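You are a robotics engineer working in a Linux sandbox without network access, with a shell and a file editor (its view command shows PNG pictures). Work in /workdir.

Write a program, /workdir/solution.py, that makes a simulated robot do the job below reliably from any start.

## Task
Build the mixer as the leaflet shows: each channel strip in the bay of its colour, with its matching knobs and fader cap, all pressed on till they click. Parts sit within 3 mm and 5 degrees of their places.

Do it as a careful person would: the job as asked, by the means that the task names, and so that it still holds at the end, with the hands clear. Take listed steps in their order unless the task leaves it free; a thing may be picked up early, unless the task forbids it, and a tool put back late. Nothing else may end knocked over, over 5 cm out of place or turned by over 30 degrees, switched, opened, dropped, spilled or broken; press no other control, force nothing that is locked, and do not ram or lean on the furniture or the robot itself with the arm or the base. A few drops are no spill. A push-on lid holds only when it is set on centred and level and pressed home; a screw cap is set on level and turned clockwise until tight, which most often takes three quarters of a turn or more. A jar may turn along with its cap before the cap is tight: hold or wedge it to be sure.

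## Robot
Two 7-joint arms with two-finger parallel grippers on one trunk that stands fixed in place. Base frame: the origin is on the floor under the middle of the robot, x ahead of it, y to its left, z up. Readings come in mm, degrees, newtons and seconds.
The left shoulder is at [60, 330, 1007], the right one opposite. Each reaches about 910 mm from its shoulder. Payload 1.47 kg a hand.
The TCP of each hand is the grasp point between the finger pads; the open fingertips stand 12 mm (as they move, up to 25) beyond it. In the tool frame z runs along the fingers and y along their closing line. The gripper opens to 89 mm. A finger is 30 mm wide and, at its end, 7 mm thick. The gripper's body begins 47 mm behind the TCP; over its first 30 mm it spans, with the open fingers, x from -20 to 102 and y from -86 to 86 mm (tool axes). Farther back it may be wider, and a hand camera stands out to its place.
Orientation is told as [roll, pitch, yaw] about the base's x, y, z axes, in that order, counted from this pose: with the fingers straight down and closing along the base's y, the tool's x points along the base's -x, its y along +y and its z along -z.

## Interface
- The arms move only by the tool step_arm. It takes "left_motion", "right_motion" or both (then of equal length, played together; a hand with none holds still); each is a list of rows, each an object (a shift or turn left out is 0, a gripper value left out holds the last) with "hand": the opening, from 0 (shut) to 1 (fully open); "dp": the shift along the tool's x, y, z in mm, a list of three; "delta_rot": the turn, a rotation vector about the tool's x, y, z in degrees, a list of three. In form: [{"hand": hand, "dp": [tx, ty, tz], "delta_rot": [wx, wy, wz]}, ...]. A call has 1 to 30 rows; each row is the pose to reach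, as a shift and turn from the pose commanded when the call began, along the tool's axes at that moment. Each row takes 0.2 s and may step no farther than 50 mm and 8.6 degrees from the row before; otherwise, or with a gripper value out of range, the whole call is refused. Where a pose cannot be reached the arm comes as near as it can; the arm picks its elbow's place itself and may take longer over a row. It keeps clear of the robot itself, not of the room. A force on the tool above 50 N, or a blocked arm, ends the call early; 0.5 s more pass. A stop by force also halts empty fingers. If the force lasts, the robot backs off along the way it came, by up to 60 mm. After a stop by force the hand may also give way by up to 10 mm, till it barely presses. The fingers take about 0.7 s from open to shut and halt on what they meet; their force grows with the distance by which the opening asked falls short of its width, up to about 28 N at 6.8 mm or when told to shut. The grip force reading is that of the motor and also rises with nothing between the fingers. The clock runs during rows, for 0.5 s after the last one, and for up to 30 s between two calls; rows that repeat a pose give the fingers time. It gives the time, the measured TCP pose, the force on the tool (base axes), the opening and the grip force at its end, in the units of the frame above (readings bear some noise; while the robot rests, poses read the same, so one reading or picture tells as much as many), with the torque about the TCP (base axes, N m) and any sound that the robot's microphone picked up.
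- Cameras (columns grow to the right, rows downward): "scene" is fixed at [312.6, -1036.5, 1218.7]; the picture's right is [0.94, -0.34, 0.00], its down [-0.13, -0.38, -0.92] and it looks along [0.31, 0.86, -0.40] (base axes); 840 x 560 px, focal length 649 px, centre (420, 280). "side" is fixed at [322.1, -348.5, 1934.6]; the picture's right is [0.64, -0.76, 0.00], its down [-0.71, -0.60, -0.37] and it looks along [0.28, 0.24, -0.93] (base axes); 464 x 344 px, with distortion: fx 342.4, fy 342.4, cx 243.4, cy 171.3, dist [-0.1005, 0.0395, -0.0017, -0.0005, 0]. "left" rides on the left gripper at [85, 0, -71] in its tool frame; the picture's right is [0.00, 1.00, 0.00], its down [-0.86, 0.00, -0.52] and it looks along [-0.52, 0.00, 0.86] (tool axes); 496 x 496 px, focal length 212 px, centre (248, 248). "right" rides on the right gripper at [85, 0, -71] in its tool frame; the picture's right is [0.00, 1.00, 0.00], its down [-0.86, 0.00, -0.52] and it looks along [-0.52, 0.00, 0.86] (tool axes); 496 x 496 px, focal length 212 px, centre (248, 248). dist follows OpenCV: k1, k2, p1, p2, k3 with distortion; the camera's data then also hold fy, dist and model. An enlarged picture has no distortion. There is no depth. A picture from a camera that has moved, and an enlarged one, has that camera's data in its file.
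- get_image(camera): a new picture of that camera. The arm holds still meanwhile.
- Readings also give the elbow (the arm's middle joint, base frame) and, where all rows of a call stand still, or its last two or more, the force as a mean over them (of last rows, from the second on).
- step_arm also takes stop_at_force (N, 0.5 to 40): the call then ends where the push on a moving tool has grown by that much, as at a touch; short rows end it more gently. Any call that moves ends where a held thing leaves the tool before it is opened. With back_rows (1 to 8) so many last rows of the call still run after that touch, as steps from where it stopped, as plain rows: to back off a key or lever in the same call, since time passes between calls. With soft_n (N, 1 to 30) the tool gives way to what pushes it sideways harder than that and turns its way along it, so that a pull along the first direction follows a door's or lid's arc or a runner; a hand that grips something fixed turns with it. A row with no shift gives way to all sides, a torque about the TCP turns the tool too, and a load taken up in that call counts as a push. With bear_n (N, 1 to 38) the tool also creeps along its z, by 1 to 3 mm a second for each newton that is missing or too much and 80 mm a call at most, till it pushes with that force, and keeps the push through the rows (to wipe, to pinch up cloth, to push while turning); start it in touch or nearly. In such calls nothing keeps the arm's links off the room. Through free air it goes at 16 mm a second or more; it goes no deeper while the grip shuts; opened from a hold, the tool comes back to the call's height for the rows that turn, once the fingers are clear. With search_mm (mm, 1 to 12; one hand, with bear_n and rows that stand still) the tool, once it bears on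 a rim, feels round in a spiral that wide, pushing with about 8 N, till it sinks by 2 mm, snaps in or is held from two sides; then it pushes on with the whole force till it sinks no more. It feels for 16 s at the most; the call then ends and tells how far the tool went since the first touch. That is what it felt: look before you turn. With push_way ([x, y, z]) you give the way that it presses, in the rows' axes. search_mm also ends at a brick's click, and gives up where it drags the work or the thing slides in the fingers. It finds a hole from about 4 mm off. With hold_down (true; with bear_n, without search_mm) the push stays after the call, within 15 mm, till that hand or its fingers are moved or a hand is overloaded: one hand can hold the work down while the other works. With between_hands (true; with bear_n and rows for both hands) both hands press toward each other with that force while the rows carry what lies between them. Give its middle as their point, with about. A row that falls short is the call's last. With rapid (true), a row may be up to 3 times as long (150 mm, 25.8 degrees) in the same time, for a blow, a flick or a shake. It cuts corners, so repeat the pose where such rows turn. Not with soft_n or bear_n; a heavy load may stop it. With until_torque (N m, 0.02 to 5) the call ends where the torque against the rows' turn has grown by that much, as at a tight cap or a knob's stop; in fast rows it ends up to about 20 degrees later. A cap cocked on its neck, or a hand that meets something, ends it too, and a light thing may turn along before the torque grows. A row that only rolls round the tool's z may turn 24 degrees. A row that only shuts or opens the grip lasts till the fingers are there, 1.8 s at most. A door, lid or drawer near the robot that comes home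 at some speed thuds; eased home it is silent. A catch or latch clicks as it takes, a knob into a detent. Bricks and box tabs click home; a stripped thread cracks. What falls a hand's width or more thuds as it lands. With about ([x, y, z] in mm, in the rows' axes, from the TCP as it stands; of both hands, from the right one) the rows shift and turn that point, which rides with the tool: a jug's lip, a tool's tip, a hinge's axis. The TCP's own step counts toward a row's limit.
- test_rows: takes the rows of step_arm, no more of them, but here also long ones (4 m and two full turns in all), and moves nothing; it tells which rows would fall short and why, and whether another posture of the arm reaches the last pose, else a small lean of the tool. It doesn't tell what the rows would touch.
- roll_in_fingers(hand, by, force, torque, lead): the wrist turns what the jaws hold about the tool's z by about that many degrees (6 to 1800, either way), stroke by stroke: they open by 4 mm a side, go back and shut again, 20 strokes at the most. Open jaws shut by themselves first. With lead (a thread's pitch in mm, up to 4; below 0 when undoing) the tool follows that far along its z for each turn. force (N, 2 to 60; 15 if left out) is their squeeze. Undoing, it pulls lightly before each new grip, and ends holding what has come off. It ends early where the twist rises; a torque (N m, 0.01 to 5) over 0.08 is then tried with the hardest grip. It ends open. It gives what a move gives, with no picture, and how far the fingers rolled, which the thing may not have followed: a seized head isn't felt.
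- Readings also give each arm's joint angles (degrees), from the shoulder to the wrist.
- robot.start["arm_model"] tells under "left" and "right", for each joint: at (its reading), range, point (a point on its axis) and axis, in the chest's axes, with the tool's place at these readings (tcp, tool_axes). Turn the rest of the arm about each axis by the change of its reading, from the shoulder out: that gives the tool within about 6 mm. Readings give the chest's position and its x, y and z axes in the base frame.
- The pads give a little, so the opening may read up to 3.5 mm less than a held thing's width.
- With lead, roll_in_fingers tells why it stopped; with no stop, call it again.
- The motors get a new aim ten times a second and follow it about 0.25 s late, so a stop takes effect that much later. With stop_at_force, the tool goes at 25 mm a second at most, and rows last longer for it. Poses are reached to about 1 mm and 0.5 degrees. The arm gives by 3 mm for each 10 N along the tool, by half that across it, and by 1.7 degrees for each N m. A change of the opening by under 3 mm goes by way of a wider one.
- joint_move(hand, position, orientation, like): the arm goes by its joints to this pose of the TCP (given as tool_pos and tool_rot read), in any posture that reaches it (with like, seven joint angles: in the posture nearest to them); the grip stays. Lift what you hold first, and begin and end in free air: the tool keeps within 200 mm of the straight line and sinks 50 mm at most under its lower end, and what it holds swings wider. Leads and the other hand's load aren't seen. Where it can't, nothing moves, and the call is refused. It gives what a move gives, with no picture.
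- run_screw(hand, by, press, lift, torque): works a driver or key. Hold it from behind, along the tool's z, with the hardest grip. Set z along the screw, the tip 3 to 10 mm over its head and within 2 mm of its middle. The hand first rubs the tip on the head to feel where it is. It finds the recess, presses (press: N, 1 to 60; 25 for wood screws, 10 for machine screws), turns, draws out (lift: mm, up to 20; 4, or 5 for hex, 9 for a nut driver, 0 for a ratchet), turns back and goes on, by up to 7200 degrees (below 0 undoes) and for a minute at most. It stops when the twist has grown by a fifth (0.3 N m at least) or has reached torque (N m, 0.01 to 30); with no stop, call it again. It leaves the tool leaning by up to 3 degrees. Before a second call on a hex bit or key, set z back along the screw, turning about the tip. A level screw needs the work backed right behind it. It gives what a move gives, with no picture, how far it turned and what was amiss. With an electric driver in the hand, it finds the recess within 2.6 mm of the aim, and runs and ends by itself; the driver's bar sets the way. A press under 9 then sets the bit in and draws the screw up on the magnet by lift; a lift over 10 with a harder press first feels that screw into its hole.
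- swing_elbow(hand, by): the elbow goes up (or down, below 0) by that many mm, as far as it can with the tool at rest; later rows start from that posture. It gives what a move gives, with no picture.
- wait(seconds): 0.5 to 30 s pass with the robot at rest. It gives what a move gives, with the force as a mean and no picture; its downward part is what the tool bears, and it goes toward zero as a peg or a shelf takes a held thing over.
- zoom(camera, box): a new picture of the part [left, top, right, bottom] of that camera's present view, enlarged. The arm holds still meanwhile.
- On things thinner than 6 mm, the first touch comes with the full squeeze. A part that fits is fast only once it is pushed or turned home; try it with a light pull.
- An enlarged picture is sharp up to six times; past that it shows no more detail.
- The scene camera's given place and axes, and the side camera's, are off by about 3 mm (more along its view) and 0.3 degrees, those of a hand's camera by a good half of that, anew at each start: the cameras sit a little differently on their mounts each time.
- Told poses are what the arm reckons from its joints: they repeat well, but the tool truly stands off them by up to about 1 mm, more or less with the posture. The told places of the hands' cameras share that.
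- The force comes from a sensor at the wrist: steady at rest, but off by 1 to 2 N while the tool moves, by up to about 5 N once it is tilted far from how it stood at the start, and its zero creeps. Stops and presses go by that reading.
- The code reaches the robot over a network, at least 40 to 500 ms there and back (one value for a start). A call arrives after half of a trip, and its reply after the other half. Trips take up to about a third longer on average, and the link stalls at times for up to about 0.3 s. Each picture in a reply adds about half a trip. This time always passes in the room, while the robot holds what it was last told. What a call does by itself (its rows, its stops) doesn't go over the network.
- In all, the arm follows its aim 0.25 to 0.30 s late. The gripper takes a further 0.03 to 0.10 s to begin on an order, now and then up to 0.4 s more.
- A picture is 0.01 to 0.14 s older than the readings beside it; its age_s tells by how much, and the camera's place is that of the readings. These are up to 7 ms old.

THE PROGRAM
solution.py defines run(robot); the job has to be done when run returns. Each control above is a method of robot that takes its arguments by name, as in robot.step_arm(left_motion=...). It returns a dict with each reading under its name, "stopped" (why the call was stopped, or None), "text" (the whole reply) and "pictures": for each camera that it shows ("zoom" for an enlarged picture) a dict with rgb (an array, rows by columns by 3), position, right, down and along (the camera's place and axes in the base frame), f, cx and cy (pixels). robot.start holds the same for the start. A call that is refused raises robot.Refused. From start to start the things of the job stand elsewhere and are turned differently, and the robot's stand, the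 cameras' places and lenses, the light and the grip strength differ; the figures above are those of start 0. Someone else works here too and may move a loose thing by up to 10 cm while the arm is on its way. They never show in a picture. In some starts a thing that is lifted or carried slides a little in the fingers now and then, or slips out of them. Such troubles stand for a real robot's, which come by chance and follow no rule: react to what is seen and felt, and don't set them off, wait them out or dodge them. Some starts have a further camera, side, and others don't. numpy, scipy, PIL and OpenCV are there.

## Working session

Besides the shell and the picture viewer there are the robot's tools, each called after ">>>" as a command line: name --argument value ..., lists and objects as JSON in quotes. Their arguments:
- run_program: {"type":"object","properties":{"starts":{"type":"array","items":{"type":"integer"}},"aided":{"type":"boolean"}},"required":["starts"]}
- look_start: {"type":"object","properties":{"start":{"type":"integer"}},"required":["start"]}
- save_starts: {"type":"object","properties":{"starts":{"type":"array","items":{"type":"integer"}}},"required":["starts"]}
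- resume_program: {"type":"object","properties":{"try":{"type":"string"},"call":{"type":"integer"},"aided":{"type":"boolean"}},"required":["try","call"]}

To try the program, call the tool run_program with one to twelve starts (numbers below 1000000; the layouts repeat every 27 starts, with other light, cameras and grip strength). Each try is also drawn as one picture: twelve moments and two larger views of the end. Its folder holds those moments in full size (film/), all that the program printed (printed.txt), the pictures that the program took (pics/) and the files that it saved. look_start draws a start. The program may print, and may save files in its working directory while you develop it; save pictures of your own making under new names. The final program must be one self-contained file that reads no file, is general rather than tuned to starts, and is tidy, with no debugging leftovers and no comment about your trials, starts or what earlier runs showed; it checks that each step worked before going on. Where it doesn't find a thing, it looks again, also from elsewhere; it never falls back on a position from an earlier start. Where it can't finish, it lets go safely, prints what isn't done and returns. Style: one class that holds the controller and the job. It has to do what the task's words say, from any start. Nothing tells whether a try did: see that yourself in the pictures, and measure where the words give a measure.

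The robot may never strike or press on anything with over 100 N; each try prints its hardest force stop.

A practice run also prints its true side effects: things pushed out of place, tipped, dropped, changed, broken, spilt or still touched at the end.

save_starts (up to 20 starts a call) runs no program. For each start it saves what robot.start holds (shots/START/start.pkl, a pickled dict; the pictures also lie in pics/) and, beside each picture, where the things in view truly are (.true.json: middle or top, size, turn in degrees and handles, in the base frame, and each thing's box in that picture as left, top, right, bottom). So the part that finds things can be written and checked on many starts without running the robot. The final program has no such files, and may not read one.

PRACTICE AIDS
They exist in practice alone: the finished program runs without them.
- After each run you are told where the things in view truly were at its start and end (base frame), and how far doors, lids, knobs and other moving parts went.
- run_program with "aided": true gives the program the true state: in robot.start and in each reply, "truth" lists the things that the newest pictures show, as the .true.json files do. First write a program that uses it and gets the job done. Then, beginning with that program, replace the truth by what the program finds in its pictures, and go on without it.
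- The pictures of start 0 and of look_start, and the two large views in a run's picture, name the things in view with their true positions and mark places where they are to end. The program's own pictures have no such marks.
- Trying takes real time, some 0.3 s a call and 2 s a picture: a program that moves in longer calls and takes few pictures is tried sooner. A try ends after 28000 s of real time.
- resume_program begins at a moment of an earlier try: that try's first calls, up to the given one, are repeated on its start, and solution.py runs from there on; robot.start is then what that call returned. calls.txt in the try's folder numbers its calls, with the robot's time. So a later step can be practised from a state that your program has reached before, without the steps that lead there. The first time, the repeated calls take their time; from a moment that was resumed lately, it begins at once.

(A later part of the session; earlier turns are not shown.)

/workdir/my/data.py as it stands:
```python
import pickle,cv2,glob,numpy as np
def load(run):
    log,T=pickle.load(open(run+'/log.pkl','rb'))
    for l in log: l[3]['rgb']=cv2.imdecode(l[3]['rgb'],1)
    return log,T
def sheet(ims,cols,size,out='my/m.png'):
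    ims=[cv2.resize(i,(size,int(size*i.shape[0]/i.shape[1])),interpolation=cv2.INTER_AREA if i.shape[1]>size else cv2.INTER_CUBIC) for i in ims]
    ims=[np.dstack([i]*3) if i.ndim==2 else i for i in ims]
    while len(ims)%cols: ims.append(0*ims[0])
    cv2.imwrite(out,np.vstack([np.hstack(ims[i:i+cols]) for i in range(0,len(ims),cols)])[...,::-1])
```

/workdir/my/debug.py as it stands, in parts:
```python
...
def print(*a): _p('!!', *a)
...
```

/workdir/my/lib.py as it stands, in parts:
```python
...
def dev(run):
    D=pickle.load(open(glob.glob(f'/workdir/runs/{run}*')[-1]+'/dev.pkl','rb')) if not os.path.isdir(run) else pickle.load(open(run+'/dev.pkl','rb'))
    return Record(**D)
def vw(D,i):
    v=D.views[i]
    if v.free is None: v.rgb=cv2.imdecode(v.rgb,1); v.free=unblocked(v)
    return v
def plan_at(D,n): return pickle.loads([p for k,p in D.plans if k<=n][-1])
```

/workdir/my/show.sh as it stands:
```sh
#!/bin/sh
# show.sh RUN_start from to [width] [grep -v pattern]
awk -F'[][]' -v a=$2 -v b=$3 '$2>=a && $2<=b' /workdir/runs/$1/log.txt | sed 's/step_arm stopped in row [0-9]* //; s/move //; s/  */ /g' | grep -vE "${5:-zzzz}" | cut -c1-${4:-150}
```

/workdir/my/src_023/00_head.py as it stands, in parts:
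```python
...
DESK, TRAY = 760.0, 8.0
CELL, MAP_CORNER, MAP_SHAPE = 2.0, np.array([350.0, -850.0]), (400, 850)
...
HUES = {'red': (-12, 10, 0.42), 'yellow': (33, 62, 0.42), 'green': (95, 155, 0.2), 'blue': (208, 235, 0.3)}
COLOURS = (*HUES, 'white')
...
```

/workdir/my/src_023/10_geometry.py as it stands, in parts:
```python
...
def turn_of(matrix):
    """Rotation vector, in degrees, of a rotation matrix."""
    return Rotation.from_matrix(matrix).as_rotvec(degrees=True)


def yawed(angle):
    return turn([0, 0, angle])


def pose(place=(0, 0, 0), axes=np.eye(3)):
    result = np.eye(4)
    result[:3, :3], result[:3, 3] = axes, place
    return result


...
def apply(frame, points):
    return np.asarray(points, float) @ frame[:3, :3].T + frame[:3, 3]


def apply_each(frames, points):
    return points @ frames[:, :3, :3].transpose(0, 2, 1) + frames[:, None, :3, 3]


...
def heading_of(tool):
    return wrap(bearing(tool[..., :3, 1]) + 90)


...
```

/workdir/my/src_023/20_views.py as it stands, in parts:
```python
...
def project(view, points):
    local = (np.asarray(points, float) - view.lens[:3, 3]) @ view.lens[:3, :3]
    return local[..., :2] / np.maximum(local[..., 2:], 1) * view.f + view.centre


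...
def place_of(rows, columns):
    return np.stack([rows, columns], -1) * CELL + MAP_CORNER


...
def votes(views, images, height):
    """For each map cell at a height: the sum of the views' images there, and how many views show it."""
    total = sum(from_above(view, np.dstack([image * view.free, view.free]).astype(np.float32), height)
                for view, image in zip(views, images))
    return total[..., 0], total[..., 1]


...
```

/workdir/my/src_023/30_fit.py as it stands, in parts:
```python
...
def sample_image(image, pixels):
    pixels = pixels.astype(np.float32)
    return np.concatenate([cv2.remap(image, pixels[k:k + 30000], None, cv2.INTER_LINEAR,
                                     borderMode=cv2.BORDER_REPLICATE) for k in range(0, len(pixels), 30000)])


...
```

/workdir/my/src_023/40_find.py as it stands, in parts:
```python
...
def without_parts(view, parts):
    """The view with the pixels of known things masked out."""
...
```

View /workdir/my/o.png

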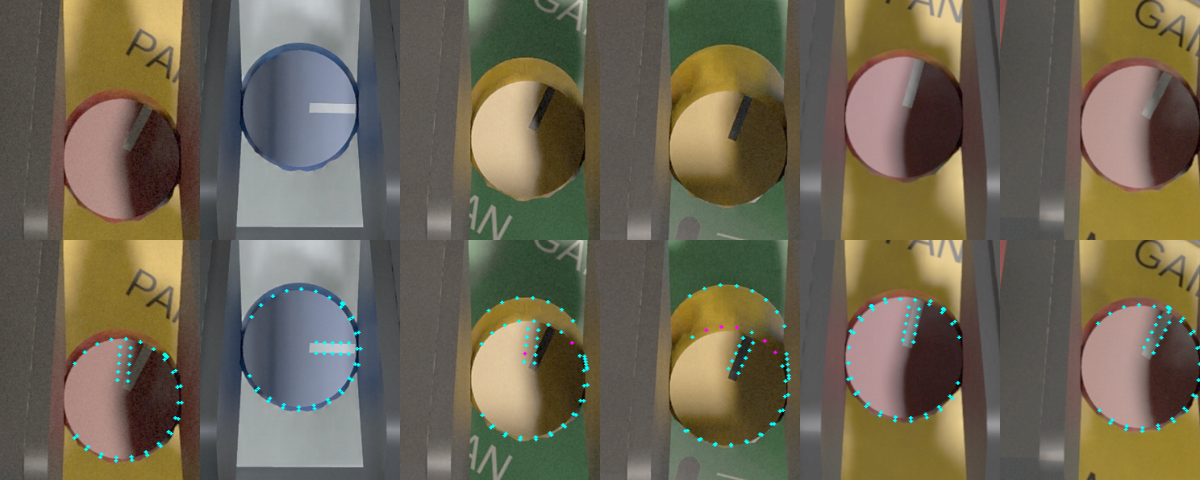

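```bash
cd /workdir/my; cat > t28.py <<'E'
from lib import *
D=dev('023_start407'); ims=[]
for f in D.fits:
    if f[1]=='sight' and f[0]>690:
        v=vw(D,f[2][0]); P=f[4]
        g=np.stack(np.meshgrid(np.linspace(90,-50,280),np.linspace(0,-100,200),indexing='ij'),-1); g=np.dstack([g,np.full(g.shape[:2],22.6)])
        im=cv2.remap(v.rgb,project(v,apply(P,g)).astype(np.float32),None,cv2.INTER_CUBIC); im=(255*(im/255.)**.7).astype(np.uint8); cv2.putText(im,str(f[0]),(3,14),0,.5,(255,255,0)); ims.append(im)
cv2.imwrite('o.png',np.hstack(ims[:7])[...,::-1])
E
python t28.py; cd ..; sh my/show.sh 023_start407 699 745 150; sed -n 696,702p runs/023_start407/calls.txt | cut -c1-200
```

```text
[699] (right hand): TOUCH | heard: snap F [-1.0, 0.7, -0.1] w 15.2
[699] press put_on err [0. 0.3 7.4] F [-1.0, 0.7, -0.1]
[701] PLAN white front knob t 1107.8 right [ 719.3 -245.1 8.3] h85 t60 open 28 sw 0 -> SEAT h-0 t60 cost 7.5
[706] fit pick_up q0.77 s24 d [-0.8 0.1 -0.1] [-0.2 0. -0.1] at [ 718.5 -244.9 8.2]
[717] fit measure_held q0.92 s27 d [-0.3 -0.2 1. ] [ 0.1 0.1 -0.2] at [ 760.1 -227.5 84.4]
[717] fit measure_held q0.92 s27 d [ 0. 0. -0.1] [0.1 0.1 0.1] at [ 760.1 -227.5 84.3]
[717] fit sight q0.98 s23 d [0.5 0.6 1.2] [-0. -0. 0.] at [ 732.1 -100.7 42.7]
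[721] (right hand): TOUCH | heard: snap F [-0.9, 0.1, 0.6] w 16.0
[721] press put_on err [-0.1 0.3 6.2] F [-0.9, 0.1, 0.6]
[723] PLAN red fader cap t 1144.0 right [ 734.4 -348.3 11.2] h33 t35 open 36 sw 0 -> SEAT h90 t60 cost 8.9
[730] fit pick_up q0.84 s22 d [-0.4 0.3 0.3] [-0.2 -0. -0.6] at [ 734. -348. 11.5]
[740] fit measure_held q0.95 s22 d [-0.8 0.3 2.5] [-0.1 0.1 -0.8] at [699.1 -58.3 87.5]
[740] fit sight q0.87 s36 d [-0.4 -0.5 -1. ] [-0.1 0. 0. ] at [ 731.7 -101.2 41.6]
[744] (right hand): TOUCH | F [-1.5, -0.1, 0.1] w 24.0
[744] press put_on err [ 0.3 -0.2 9. ] F [-1.5, -0.1, 0.1]
[745] step_arm | heard: snap, pop F [-7.8, -3.3, 11.8] w 24.0
[745] put_on err [ 0. 0.1 -1.3] F [-7.8, -3.3, 11.8]
696 1099.5 s step_arm
697 1100.9 s step_arm
698 1102.2 s step_arm
699 1104.8 s step_arm
700 1106.1 s step_arm
701 1107.8 s step_arm
702 1111.2 s step_arm
```

View /workdir/my/o.png

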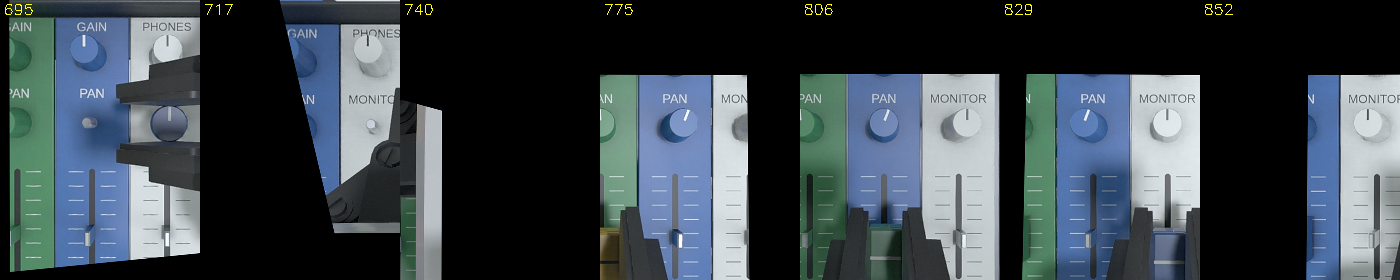

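```bash
cd /workdir/my; cat > t29.py <<'E'
from lib import *
TR={424:'-88 -112 -90 -90 -87 -90 -90 -88',410:'-90 -90 -90 -88 -92 -89 -90 -91',412:'-90 -97 -86 -90 -90 -89 -93 -92',426:'-90 -89 -91 -90 -91 -90 -91 -89',
407:'-91 -90 -91 -90 -88 -86 -90 -111',413:'-89 -89 -91 -90 -89 -88 -91 -90',428:'-90 -88 -92 -88 -91 -90 -92 -88',431:'-90 nan -109 -85 -91 nan -91 -91 -88 nan',
408:'-89 -89 -88 -90 -90 -89 -91 -91',419:'-90 -89 -89 -90 -90 -90 -90 -89',415:'-89 -88 -91 -89 -90 -94 -90 -90',417:'-90 -90 -90 -90 -89 -88 -92 -89'}
def pointed(view, knob):
    level = cv2.GaussianBlur(np.log(view.rgb.astype(np.float32) + 20).mean(2), (0, 0), 0.8)
    turns = np.array([knob @ pose(axes=yawed(angle)) @ pose((4, aside, 8.7)) for angle in np.arange(-45, 45.5, 0.5) for aside in np.arange(-0.8, 0.81, 0.1)])
    lines = np.array([(x, y, 0) for y in (-1, -0.35, 0.35, 1) for x in np.linspace(-2, 2, 9)])
    a, b, c, d = sample_image(level, project(view, apply_each(turns, lines))).reshape(-1, 4, 9).transpose(1, 0, 2)
    ridge = np.abs(np.sum(np.sign(b - a) * np.sqrt(np.clip((b - a) * (c - d), 0, None)), 1)) / 9
    return pose(knob[:3, 3], turns[ridge.argmax(), :3, :3]), ridge.max()
if __name__=='__main__':
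  E=[]
  for run,t in TR.items():
    D=dev('023_start%d'%run); t=dict(zip([f'{c} {w} knob' for c in COLOURS for w in('rear','front')],map(float,t.split())))
    F=[f for f in D.fits if f[1]=='measure_held' and f[7]=='knob']; last={}
    for f0,f in zip(F[::2],F[1::2]): pl=plan_at(D,f[0]); last[pl[3].name]=(f0,f,pl[4])
    for name,(f0,f,pl) in last.items():
        v=vw(D,f[2][0]); p,r=pointed(v,f0[4]); d=turn_of(p[:3,:3]@f[4][:3,:3].T)[2]; tr=t.get(name,np.nan)+90; E.append((tr,tr-d,r))
        if abs(tr-d)>2.4 or abs(d)>3 or r<.15: print(run,name,f[0],'ridge %.2f predicted %.1f true %.0f'%(r,d,tr),'h%.0f'%heading_of(pl.goal@pl.grip.tool),'turn in grip %.1f'%turn_of(p[:3,:3]@f0[6][0][:3,:3].T)[2])
  E=np.array(E); print(np.nanpercentile(np.abs(E),[0,50,90,97],axis=0))
E
python t29.py
```

```text
424 red rear knob 313 ridge 0.51 predicted -0.5 true 2 h-15 turn in grip -0.4
424 yellow rear knob 336 ridge 0.09 predicted -8.5 true 0 h-0 turn in grip -8.4
424 red front knob 490 ridge 0.19 predicted -21.4 true -22 h30 turn in grip 4.1
424 yellow front knob 536 ridge 0.16 predicted 5.3 true 0 h45 turn in grip 5.4
410 red rear knob 369 ridge 0.20 predicted -7.6 true 0 h30 turn in grip -6.5
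410 yellow rear knob 401 ridge 0.14 predicted 5.3 true 0 h30 turn in grip 6.2
412 red rear knob 310 ridge 0.50 predicted -3.6 true 0 h-15 turn in grip -1.9
412 yellow rear knob 333 ridge 0.18 predicted 7.4 true 4 h30 turn in grip 7.1
412 red front knob 422 ridge 0.16 predicted -7.5 true -7 h15 turn in grip -2.3
412 yellow front knob 466 ridge 0.06 predicted -9.6 true 0 h30 turn in grip -7.6
426 white rear knob 546 ridge 0.16 predicted -3.9 true nan h15 turn in grip -4.2
426 red front knob 568 ridge 0.19 predicted -10.7 true 1 h30 turn in grip -9.7
426 white front knob 703 ridge 0.09 predicted -5.5 true nan h15 turn in grip -7.3
407 yellow rear knob 377 ridge 0.03 predicted -15.0 true -1 h15 turn in grip -16.0
407 green rear knob 398 ridge 0.34 predicted -2.1 true 2 h-0 turn in grip -27.2
407 green front knob 673 ridge 0.53 predicted -0.3 true 4 h-15 turn in grip 1.3
407 blue front knob 695 ridge 0.38 predicted -0.0 true -21 h90 turn in grip -1.3
413 red rear knob 391 ridge 0.11 predicted -3.6 true 1 h30 turn in grip 0.1
413 yellow rear knob 415 ridge 0.03 predicted -16.4 true -1 h0 turn in grip -16.2
413 white rear knob 494 ridge 0.12 predicted -4.6 true nan h15 turn in grip -7.7
413 red front knob 540 ridge 0.19 predicted -1.5 true 1 h30 turn in grip 0.1
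413 yellow front knob 584 ridge 0.10 predicted 7.6 true 0 h45 turn in grip 7.7
428 yellow rear knob 414 ridge 0.06 predicted -2.4 true -2 h15 turn in grip -2.5
428 yellow front knob 571 ridge 0.09 predicted 9.8 true 2 h45 turn in grip 8.3
431 yellow rear knob 378 ridge 0.49 predicted -16.5 true -19 h30 turn in grip 6.6
431 yellow front knob 582 ridge 0.35 predicted 4.1 true 5 h15 turn in grip -6.4
408 red rear knob 310 ridge 0.22 predicted -5.4 true 1 h30 turn in grip -4.3
408 yellow rear knob 332 ridge 0.13 predicted 1.0 true 2 h-15 turn in grip 2.6
408 green rear knob 353 ridge 0.19 predicted 3.2 true 0 h30 turn in grip 4.0
408 red front knob 444 ridge 0.45 predicted 5.6 true 1 h30 turn in grip 6.9
419 yellow rear knob 334 ridge 0.23 predicted -1.9 true 1 h-0 turn in grip -0.6
419 red front knob 443 ridge 0.03 predicted -18.8 true 1 h15 turn in grip -24.8
419 yellow front knob 468 ridge 0.02 predicted -6.2 true 0 h75 turn in grip -1.4
415 red rear knob 295 ridge 0.52 predicted -1.6 true 1 h-15 turn in grip 0.3
415 yellow rear knob 317 ridge 0.18 predicted -7.0 true -1 h-15 turn in grip -6.1
415 yellow front knob 458 ridge 0.37 predicted 8.2 true 1 h15 turn in grip 5.9
415 green front knob 482 ridge 0.35 predicted -6.1 true -4 h60 turn in grip -3.4
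417 red rear knob 351 ridge 0.06 predicted -7.9 true 0 h15 turn in grip -10.5
417 yellow rear knob 372 ridge 0.04 predicted -2.1 true 0 h15 turn in grip -5.6
417 yellow front knob 540 ridge 0.27 predicted -5.7 true 0 h0 turn in grip -5.9
[[ 0.    0.03  0.02]
 [ 1.    1.21  0.39]
 [ 2.6   7.6   0.51]
 [ 9.16 14.26  0.55]]
```

```bash
cd /workdir/my; cat > t30.py <<'E'
from lib import *
ims=[]
for run,n in [(424,336),(410,369),(412,466),(426,568),(407,377),(413,415),(419,443),(419,468),(417,351),(415,458),(426,703),(407,398)]:
    D=dev('023_start%d'%run)
    F=[f for f in D.fits if f[1]=='measure_held' and f[7]=='knob' and (f[0]==n or not n)][:2]
    v=vw(D,F[1][2][0]); c=project(v,apply(F[1][4],(0,0,8.7))).astype(int); im=np.pad(v.rgb,((120,120),(120,120),(0,0)))[c[1]+15:c[1]+225,c[0]+15:c[0]+225]
    ims.append((255*(im/255.)**.6).astype(np.uint8))
cv2.imwrite('o.png',np.vstack([np.hstack(ims[:6]),np.hstack(ims[6:])])[...,::-1])
E
python t30.py
```

```text
(no output)
```

View /workdir/my/o.png

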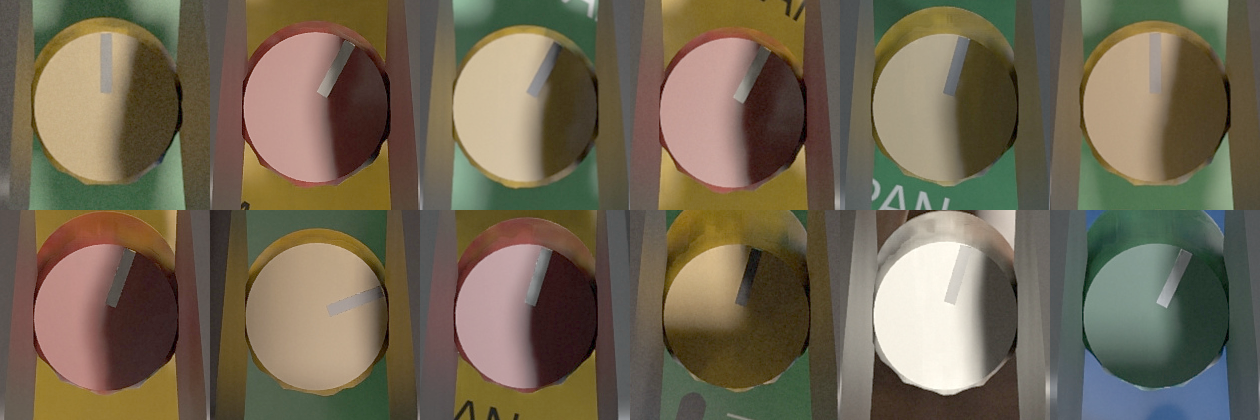

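```bash
cd /workdir/my; python - <<'E'
s=open('t29.py').read()
a=s.index('def pointed'); b=s.index("if __name__")
s=s[:a]+'''def pointed(view, knob, colour):
    smooth = cv2.GaussianBlur(view.rgb.astype(np.float32), (0, 0), 1.0)
    level = np.ptp(smooth, axis=2) if colour in HUES else smooth.mean(2)
    turns = np.array([knob @ pose(axes=yawed(angle)) @ pose((4, aside, 8.7)) for angle in np.arange(-45, 45.5, 0.5) for aside in np.arange(-0.6, 0.61, 0.1)])
    lines = np.array([(x, y, 0) for y in (-0.9, -0.4, 0.4, 0.9) for x in np.linspace(-2.2, 2.2, 23)])
    a, b, c, d = sample_image(level, project(view, apply_each(turns, lines))).reshape(-1, 4, 23).transpose(1, 0, 2)
    ridge = np.mean(np.sqrt((a - b).clip(0) * (d - c).clip(0)) / (a + d + 10), 1)
    return pose(knob[:3, 3], turns[ridge.argmax(), :3, :3]), ridge.max()
'''+s[b:]
s=s.replace('pointed(v,f0[4])','pointed(v,f0[4],name.split()[0])').replace('r<.15','r<.05')
open('t29.py','w').write(s)
E
python t29.py
```

```text
424 green rear knob 367 ridge 0.02 predicted -34.6 true 3 h30 turn in grip -32.9
424 blue rear knob 389 ridge 0.04 predicted 7.9 true 0 h15 turn in grip 5.1
424 red front knob 490 ridge 0.16 predicted -24.4 true -22 h30 turn in grip 1.1
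424 green front knob 558 ridge 0.02 predicted -28.3 true 0 h45 turn in grip -28.2
424 blue front knob 581 ridge 0.04 predicted -14.6 true 2 h30 turn in grip -13.2
410 green rear knob 432 ridge 0.01 predicted 10.2 true -2 h15 turn in grip 8.8
410 blue rear knob 456 ridge 0.05 predicted 7.6 true 0 h30 turn in grip 8.7
410 green front knob 548 ridge 0.04 predicted 5.9 true 1 h75 turn in grip 6.6
410 blue front knob 594 ridge 0.03 predicted 5.2 true -1 h-15 turn in grip 6.3
412 yellow rear knob 333 ridge 0.34 predicted 4.4 true 4 h30 turn in grip 4.1
412 blue rear knob 376 ridge 0.38 predicted -3.2 true -3 h15 turn in grip -2.6
412 red front knob 422 ridge 0.28 predicted -5.5 true -7 h15 turn in grip -0.3
426 green rear knob 470 ridge 0.01 predicted -47.7 true -1 h30 turn in grip -43.9
426 blue rear knob 516 ridge 0.05 predicted 2.2 true -1 h15 turn in grip 0.5
426 green front knob 614 ridge 0.02 predicted -7.3 true 0 h30 turn in grip -5.7
426 blue front knob 658 ridge 0.03 predicted -7.6 true 1 h30 turn in grip -7.0
426 white front knob 703 ridge 0.04 predicted 0.5 true nan h15 turn in grip -1.3
407 green front knob 673 ridge 0.20 predicted -1.3 true 4 h-15 turn in grip 0.3
407 blue front knob 695 ridge 0.25 predicted -0.0 true -21 h90 turn in grip -1.3
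413 red rear knob 391 ridge 0.17 predicted -2.1 true 1 h30 turn in grip 1.6
413 green rear knob 445 ridge 0.03 predicted 7.7 true 1 h30 turn in grip 8.7
413 blue rear knob 473 ridge 0.08 predicted -5.9 true -1 h-30 turn in grip -6.4
413 white rear knob 494 ridge 0.05 predicted 0.9 true nan h15 turn in grip -2.2
413 green front knob 608 ridge 0.04 predicted 6.7 true 2 h30 turn in grip 10.1
413 blue front knob 652 ridge 0.08 predicted -7.9 true 0 h15 turn in grip -10.0
428 red front knob 526 ridge 0.21 predicted -0.6 true 2 h30 turn in grip -0.9
431 yellow rear knob 378 ridge 0.31 predicted -19.5 true -19 h30 turn in grip 3.6
431 green rear knob 464 ridge 0.02 predicted -30.6 true -1 h15 turn in grip -32.4
431 yellow front knob 582 ridge 0.31 predicted 5.1 true 5 h15 turn in grip -5.4
431 green front knob 649 ridge 0.03 predicted -7.9 true nan h15 turn in grip -9.0
408 yellow rear knob 332 ridge 0.32 predicted -0.5 true 2 h-15 turn in grip 1.1
419 green rear knob 355 ridge 0.01 predicted -37.0 true 0 h15 turn in grip -40.3
419 blue rear knob 377 ridge 0.04 predicted 7.7 true 0 h-0 turn in grip 8.0
419 green front knob 514 ridge 0.02 predicted -32.8 true 0 h0 turn in grip -32.9
419 blue front knob 534 ridge 0.04 predicted 0.1 true 1 h-15 turn in grip 0.9
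415 green rear knob 341 ridge 0.02 predicted 7.7 true 0 h15 turn in grip 5.0
415 green front knob 482 ridge 0.03 predicted -4.1 true -4 h60 turn in grip -1.4
415 blue front knob 502 ridge 0.03 predicted 4.6 true 0 h-0 turn in grip 4.9
[[ 0.    0.    0.01]
 [ 1.    1.03  0.19]
 [ 2.6   8.31  0.34]
 [ 9.16 33.54  0.38]]
```

```bash
cd /workdir/my; python - <<'E'
s=open('t29.py').read()
a=s.index('def pointed'); b=s.index("if __name__")
s=s[:a]+'''def pointed(view, knob, colour):
    image = cv2.GaussianBlur(cv2.cvtColor(view.rgb.astype(np.float32) / 255, cv2.COLOR_RGB2Lab), (0, 0), 1.0)
    turns = np.array([knob @ pose(axes=yawed(angle)) @ pose((4, aside, 8.7)) for angle in np.arange(-45, 45.5, 0.5) for aside in np.arange(-0.6, 0.61, 0.1)])
    lines = np.array([(x, y, 0) for y in (-0.85, -0.45, 0.45, 0.85) for x in np.linspace(-2.2, 2.2, 23)])
    a, b, c, d = np.split(sample_image(image, project(view, apply_each(turns, lines))), 4, 1)
    ridge = np.sqrt(np.clip((a - b) * (d - c), 0, None).sum(2)).mean(1)
    return pose(knob[:3, 3], turns[ridge.argmax(), :3, :3]), ridge.max()
'''+s[b:]
s=s.replace('r<.05','r<5')
open('t29.py','w').write(s)
E
python t29.py
```

```text
424 green rear knob 367 ridge 26.33 predicted -0.6 true 3 h30 turn in grip 1.1
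424 red front knob 490 ridge 5.08 predicted -22.4 true -22 h30 turn in grip 3.1
424 blue front knob 581 ridge 22.41 predicted -0.6 true 2 h30 turn in grip 0.8
412 yellow rear knob 333 ridge 12.21 predicted 3.4 true 4 h30 turn in grip 3.1
412 blue rear knob 376 ridge 32.06 predicted -3.2 true -3 h15 turn in grip -2.6
412 red front knob 422 ridge 9.39 predicted -6.0 true -7 h15 turn in grip -0.8
426 green rear knob 470 ridge 24.63 predicted -3.2 true -1 h30 turn in grip 0.6
407 green front knob 673 ridge 25.76 predicted -0.3 true 4 h-15 turn in grip 1.3
407 blue front knob 695 ridge 23.26 predicted -0.0 true -21 h90 turn in grip -1.3
413 red rear knob 391 ridge 8.10 predicted -2.6 true 1 h30 turn in grip 1.1
431 yellow rear knob 378 ridge 10.67 predicted -19.0 true -19 h30 turn in grip 4.1
431 yellow front knob 582 ridge 12.11 predicted 5.1 true 5 h15 turn in grip -5.4
408 yellow rear knob 332 ridge 16.69 predicted -0.5 true 2 h-15 turn in grip 1.1
415 green front knob 482 ridge 15.98 predicted -3.1 true -4 h60 turn in grip -0.4
[[ 0.    0.03  5.03]
 [ 1.    0.6  17.95]
 [ 2.6   2.14 30.63]
 [ 9.16  3.59 35.32]]
```

```bash
cd /workdir; for d in runs/018_* runs/02[13]_*; do [ -f $d/log.txt ] && awk -v r=$(basename $d) '/PLAN/{p=$0} /fit pick_up/{k=$1} /STRESS/{s=1} /PLAN/{s=0} /left the tool/{h=$0} /not in the fingers/{ if(!s) {split(p,a," "); print r, a[3],a[4],a[5], "pick",k,"slip",$1, (h~"^\\"$1 ? "(left the tool)" : "")}}' $d/log.txt 2>/dev/null | head -5; done; sh my/show.sh 023_start407 225 262 160; sh my/show.sh 023_start431 196 235 160;  sh my/show.sh 023_start417 445 480 160; sh my/show.sh 023_start431 655 690 160; sh my/show.sh 023_start413 290 325 160
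```

```text
021_start303 blue rear knob pick [461] slip [465] 
021_start303 white rear knob pick [596] slip [603] (left the tool)
021_start313 yellow rear knob pick [423] slip [429] (left the tool)
021_start313 yellow fader cap pick [2833] slip [2837] 
021_start318 green strip t pick [208] slip [212] 
021_start318 green strip t pick [208] slip [214] (left the tool)
021_start318 green rear knob pick [1154] slip [1173] 
021_start318 yellow front knob pick [3486] slip [3492] (left the tool)
021_start327 white rear knob pick [757] slip [765] (left the tool)
021_start327 red front knob pick [1757] slip [1763] 
021_start327 yellow fader cap pick [5204] slip [5209] (left the tool)
021_start333 red rear knob pick [374] slip [382] (left the tool)
021_start338 red rear knob pick [344] slip [353] 
021_start338 red rear knob pick [344] slip [354] 
021_start338 white rear knob pick [759] slip [765] (left the tool)
021_start338 red front knob pick [2453] slip [2466] 
023_start407 red strip t pick [231] slip [236] (left the tool)
023_start407 yellow front knob pick [605] slip [629] (left the tool)
023_start417 red front knob pick [451] slip [455] 
023_start431 yellow strip t pick [191] slip [196] 
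023_start431 blue front knob pick [660] slip [666] 
[226] (left hand): TOUCH | heard: snap F [0.2, 0.9, 0.9] w 22.4
[226] press push_home yellow strip err [ 0. -0.3 9.1] F [0.2, 0.9, 0.9]
[227] PLAN red strip t 339.8 left [639.8 150.3 23.9] h-2 t30 open 53 sw 0 -> SEAT h-0 t30 cost 1.6
[231] fit pick_up q0.91 s47 d [ 0.3 0.9 -0.5] [ 0.1 -0.3 0.1] at [640.1 151.2 23.4]
[236] (left hand): the held thing left the tool; the commanded pose is now the measured one | F [0.2, 0.5, 0.1] w 0.0
[236] !! red strip: the part is not in the fingers as it should be
[244] inspect red [640.5 151. 22.5] q 0.73 strip [644.1 152.4 24. ] [-0.2 0.2 -1.4]
[244] PLAN red strip t 363.5 left [644.1 152.4 24. ] h-1 t45 open 53 sw 0 -> SEAT h-0 t45 cost 2.0
[248] fit pick_up q0.89 s42 d [ 0.9 0.4 -0.4] [ 0.2 -0.2 -0. ] at [645.1 152.8 23.6]
[257] fit measure_held q0.82 s28 d [ 0.3 -0.9 0.4] [-0. -0.2 -0.1] at [741.7 -17.3 82.9]
[257] fit measure_held q0.81 s28 d [-1.1 -0.9 1.6] [ -0.1 -20.4 -0. ] at [741.7 -17.4 82.7]
[257] fit sight q0.87 s64 d [ 0.4 -0. 0.2] [-0.1 0. 0. ] at [ 734.2 -100.5 40.9]
[196] !! yellow strip: the part is not in the fingers as it should be
[204] inspect yellow [706.5 434. 22.5] q 0.19 None
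[219] inspect yellow [682.8 469.3 24. ] q 0.73 strip [688.9 470.8 22.8] [-87.1 2.8 41.2]
[219] PLAN yellow strip t 348.1 left [688.9 470.8 22.8] h-49 t35 open 80 sw 75 -> [649.6 412.6 0. ] cost 5.6
[223] fit pick_up q0.61 s17 d [-0.1 -0.4 1.1] [ 0.3 0.7 -0.1] at [688.7 470.5 23.9]
[233] (left hand): TOUCH | F [0.5, 0.3, 0.3] w 68.0
[233] lower err [ 0.2 -0.2 10. ] F [0.5, 0.3, 0.3]
[445] PLAN red front knob t 680.3 right [ 724.6 -578. 8.5] h39 t30 open 28 sw 0 -> SEAT h15 t30 cost 1.6
[451] fit pick_up q0.93 s34 d [ 0.3 -0.8 0.1] [-0. -0. 0.] at [ 724.9 -578.8 8.6]
[455] !! red front knob: the part is not in the fingers as it should be
[463] inspect red [ 725.2 -578.8 12.5] q 0.09 None
[478] inspect red [ 791.8 -565.8 14. ] q 0.94 knob [ 795.2 -565.3 8.2] [-0. -0. 23.2]
[478] PLAN red front knob t 726.0 right [ 795.2 -565.3 8.2] h-7 t60 open 22 sw 0 -> SEAT h-30 t60 cost 6.4
[655] PLAN blue front knob t 1106.6 right [ 630.3 -380.3 16.9] h-95 t38 open 28 sw 0 -> SEAT h75 t38 cost 1.5
[660] fit pick_up q0.86 s28 d [ 0.3 -0.7 0.1] [0. 0. 0.1] at [ 630.6 -381. 17. ]
[666] !! blue front knob: the part is not in the fingers as it should be
[674] inspect blue [ 650.6 -328.1 12.5] q 0.83 knob [ 650. -350.2 15.5] [ -89.3 -9.8 -119.5]
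[674] PLAN blue front knob t 1138.8 right [ 650. -350.2 15.5] h61 t30 open 29 sw 0 -> [ 612.9 -341.8 8. ] cost 15.1
[678] fit pick_up q0.93 s18 d [-0.6 -0.3 0.3] [-0.1 -0. -0. ] at [ 649.4 -350.5 15.8]
[688] (right hand): TOUCH | F [0.9, 0.0, 0.8] w 17.2
[688] lower err [-0. -0.4 2.3] F [0.9, 0.0, 0.8]
[292] fit pick_up q0.93 s43 d [ 0.5 -0.4 -0.4] [ 0.1 0.1 -0.1] at [691.4 265.9 23.7]
[302] fit measure_held q0.82 s25 d [-0.3 0.8 0.2] [-0. 0. 0.2] at [ 788.2 -131.1 82.3]
[302] fit measure_held q0.82 s25 d [-1.8 0.7 1.3] [ -0.2 -20.1 0.2] at [ 788.3 -131.1 82.1]
[302] fit sight q0.82 s65 d [ 0. -0.3 -0.2] [ 0.1 -0.1 -0. ] at [780.6 -48.8 40.2]
[302] !! white strip: the part has shifted too far in the fingers
[308] (left hand): TOUCH | F [0.2, 0.3, 0.6] w 40.8
[308] lower err [ 0.7 -0.2 1.8] F [0.2, 0.3, 0.6]
[318] inspect white [637.7 0.6 17. ] q 0.80 strip [636.2 0.8 16.4] [ -0.1 0.4 -76.6]
[318] PLAN white strip t 506.9 right [636.2 0.8 16.4] h-77 t15 open 53 sw 0 -> SEAT h0 t15 cost 2.8
[324] fit pick_up q0.89 s46 d [ 0.4 -0.2 -0.2] [-0.1 -0. -0. ] at [636.6 0.6 16.2]
```

```bash
cd /workdir/my; cat ed.py; cat > t31.py <<'E'
from lib import *
def warmth(view):
    smooth = cv2.GaussianBlur(view.rgb.astype(np.float32), (0, 0), 0.8) + 10
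    level = np.log(smooth[..., 0] / smooth[..., 2])
    return np.clip(level - np.median(level[view.free > 0]), -0.4, 0.4)
def find_trays(views, sizes):
    total, seen = votes(views, map(warmth, views), TRAY)
    warm = total / np.maximum(seen, 1)
    out=[]
    for size in sizes:
        best=(-9,)
        for angle in np.arange(-16,16.1,1):
            local = (np.indices((211,211)).transpose(1,2,0)-105)*CELL @ yawed(angle)[:2,:2]
            inset = np.min(np.divide(size,2)-np.abs(local),-1)
            kernel = ((inset>0)&(inset<6))*1.; inner=((inset>8)&(inset<20))*1.
            score = cv2.filter2D(warm,-1,(kernel/kernel.sum()-inner/inner.sum()).astype(np.float32),borderType=cv2.BORDER_CONSTANT)
            k=np.unravel_index(score.argmax(),score.shape)
            best=max(best,(score.max(),angle,tuple(place_of(*k))))
        out.append(best)
    return out,warm
if __name__=='__main__':
  for r in sorted(glob.glob('/workdir/runs/023_*'))[:4]:
    D=dev(r); fr,seats,loose,_,_=pickle.loads(D.plans[0][1])
    V=[without_parts(vw(D,i),[fr]+loose) for i in range(12)]
    for S in ([(a,b) for a in(164,168,172) for b in(242,246,250,254)],[(a,b) for a in(178,182,186,190) for b in(310,314,318,322)]):
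        o,w=find_trays(V,S); k=np.argmax([b[0] for b in o]); print(r[-3:],S[k],np.round(o[k][0],2),o[k][1],np.array(o[k][2])-fr.pose[:2,3])
  cv2.imwrite('o.png',(w[::-1,::-1]*300+128).clip(0,255))
E
time python t31.py
```

```text
def sub(path, old, new, count=1):
    path='/workdir/'+path; s=open(path).read(); assert s.count(old)>=1, (path, old); assert count!=1 or s.count(old)==1, (path, old, s.count(old)); open(path,'w').write(s.replace(old,new))
def between(path, start, end, new):
    path='/workdir/'+path; s=open(path).read(); a=s.index(start); b=s.index(end,a); open(path,'w').write(s[:a]+new+s[b:])
H,G,V,T,F,P,B=['src/'+n+'.py' for n in ('00_head','10_geometry','20_views','30_fit','40_find','50_plan','80_builder')]; D='my/debug.py'
407 (172, 254) 0.47 0.0 [ -90.23 -325.31]
407 (190, 322) 0.3 -2.0 [-90.23 312.69]
408 (172, 254) 0.42 0.0 [-100.52 -319.16]
408 (190, 322) 0.32 2.0 [-94.52 308.84]
410 (172, 254) 0.45 0.0 [ -88.86 -324.35]
410 (190, 322) 0.32 0.0 [-90.86 323.65]
412 (172, 254) 0.43 0.0 [ -90.85 -325.59]
412 (190, 322) 0.37 0.0 [-88.85 324.41][ WARN:0@45.751] global loadsave.cpp:1063 imwrite_ Unsupported depth image for selected encoder is fallbacked to CV_8U.

real	0m45.871s
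user	0m39.921s
sys	0m6.298s
```

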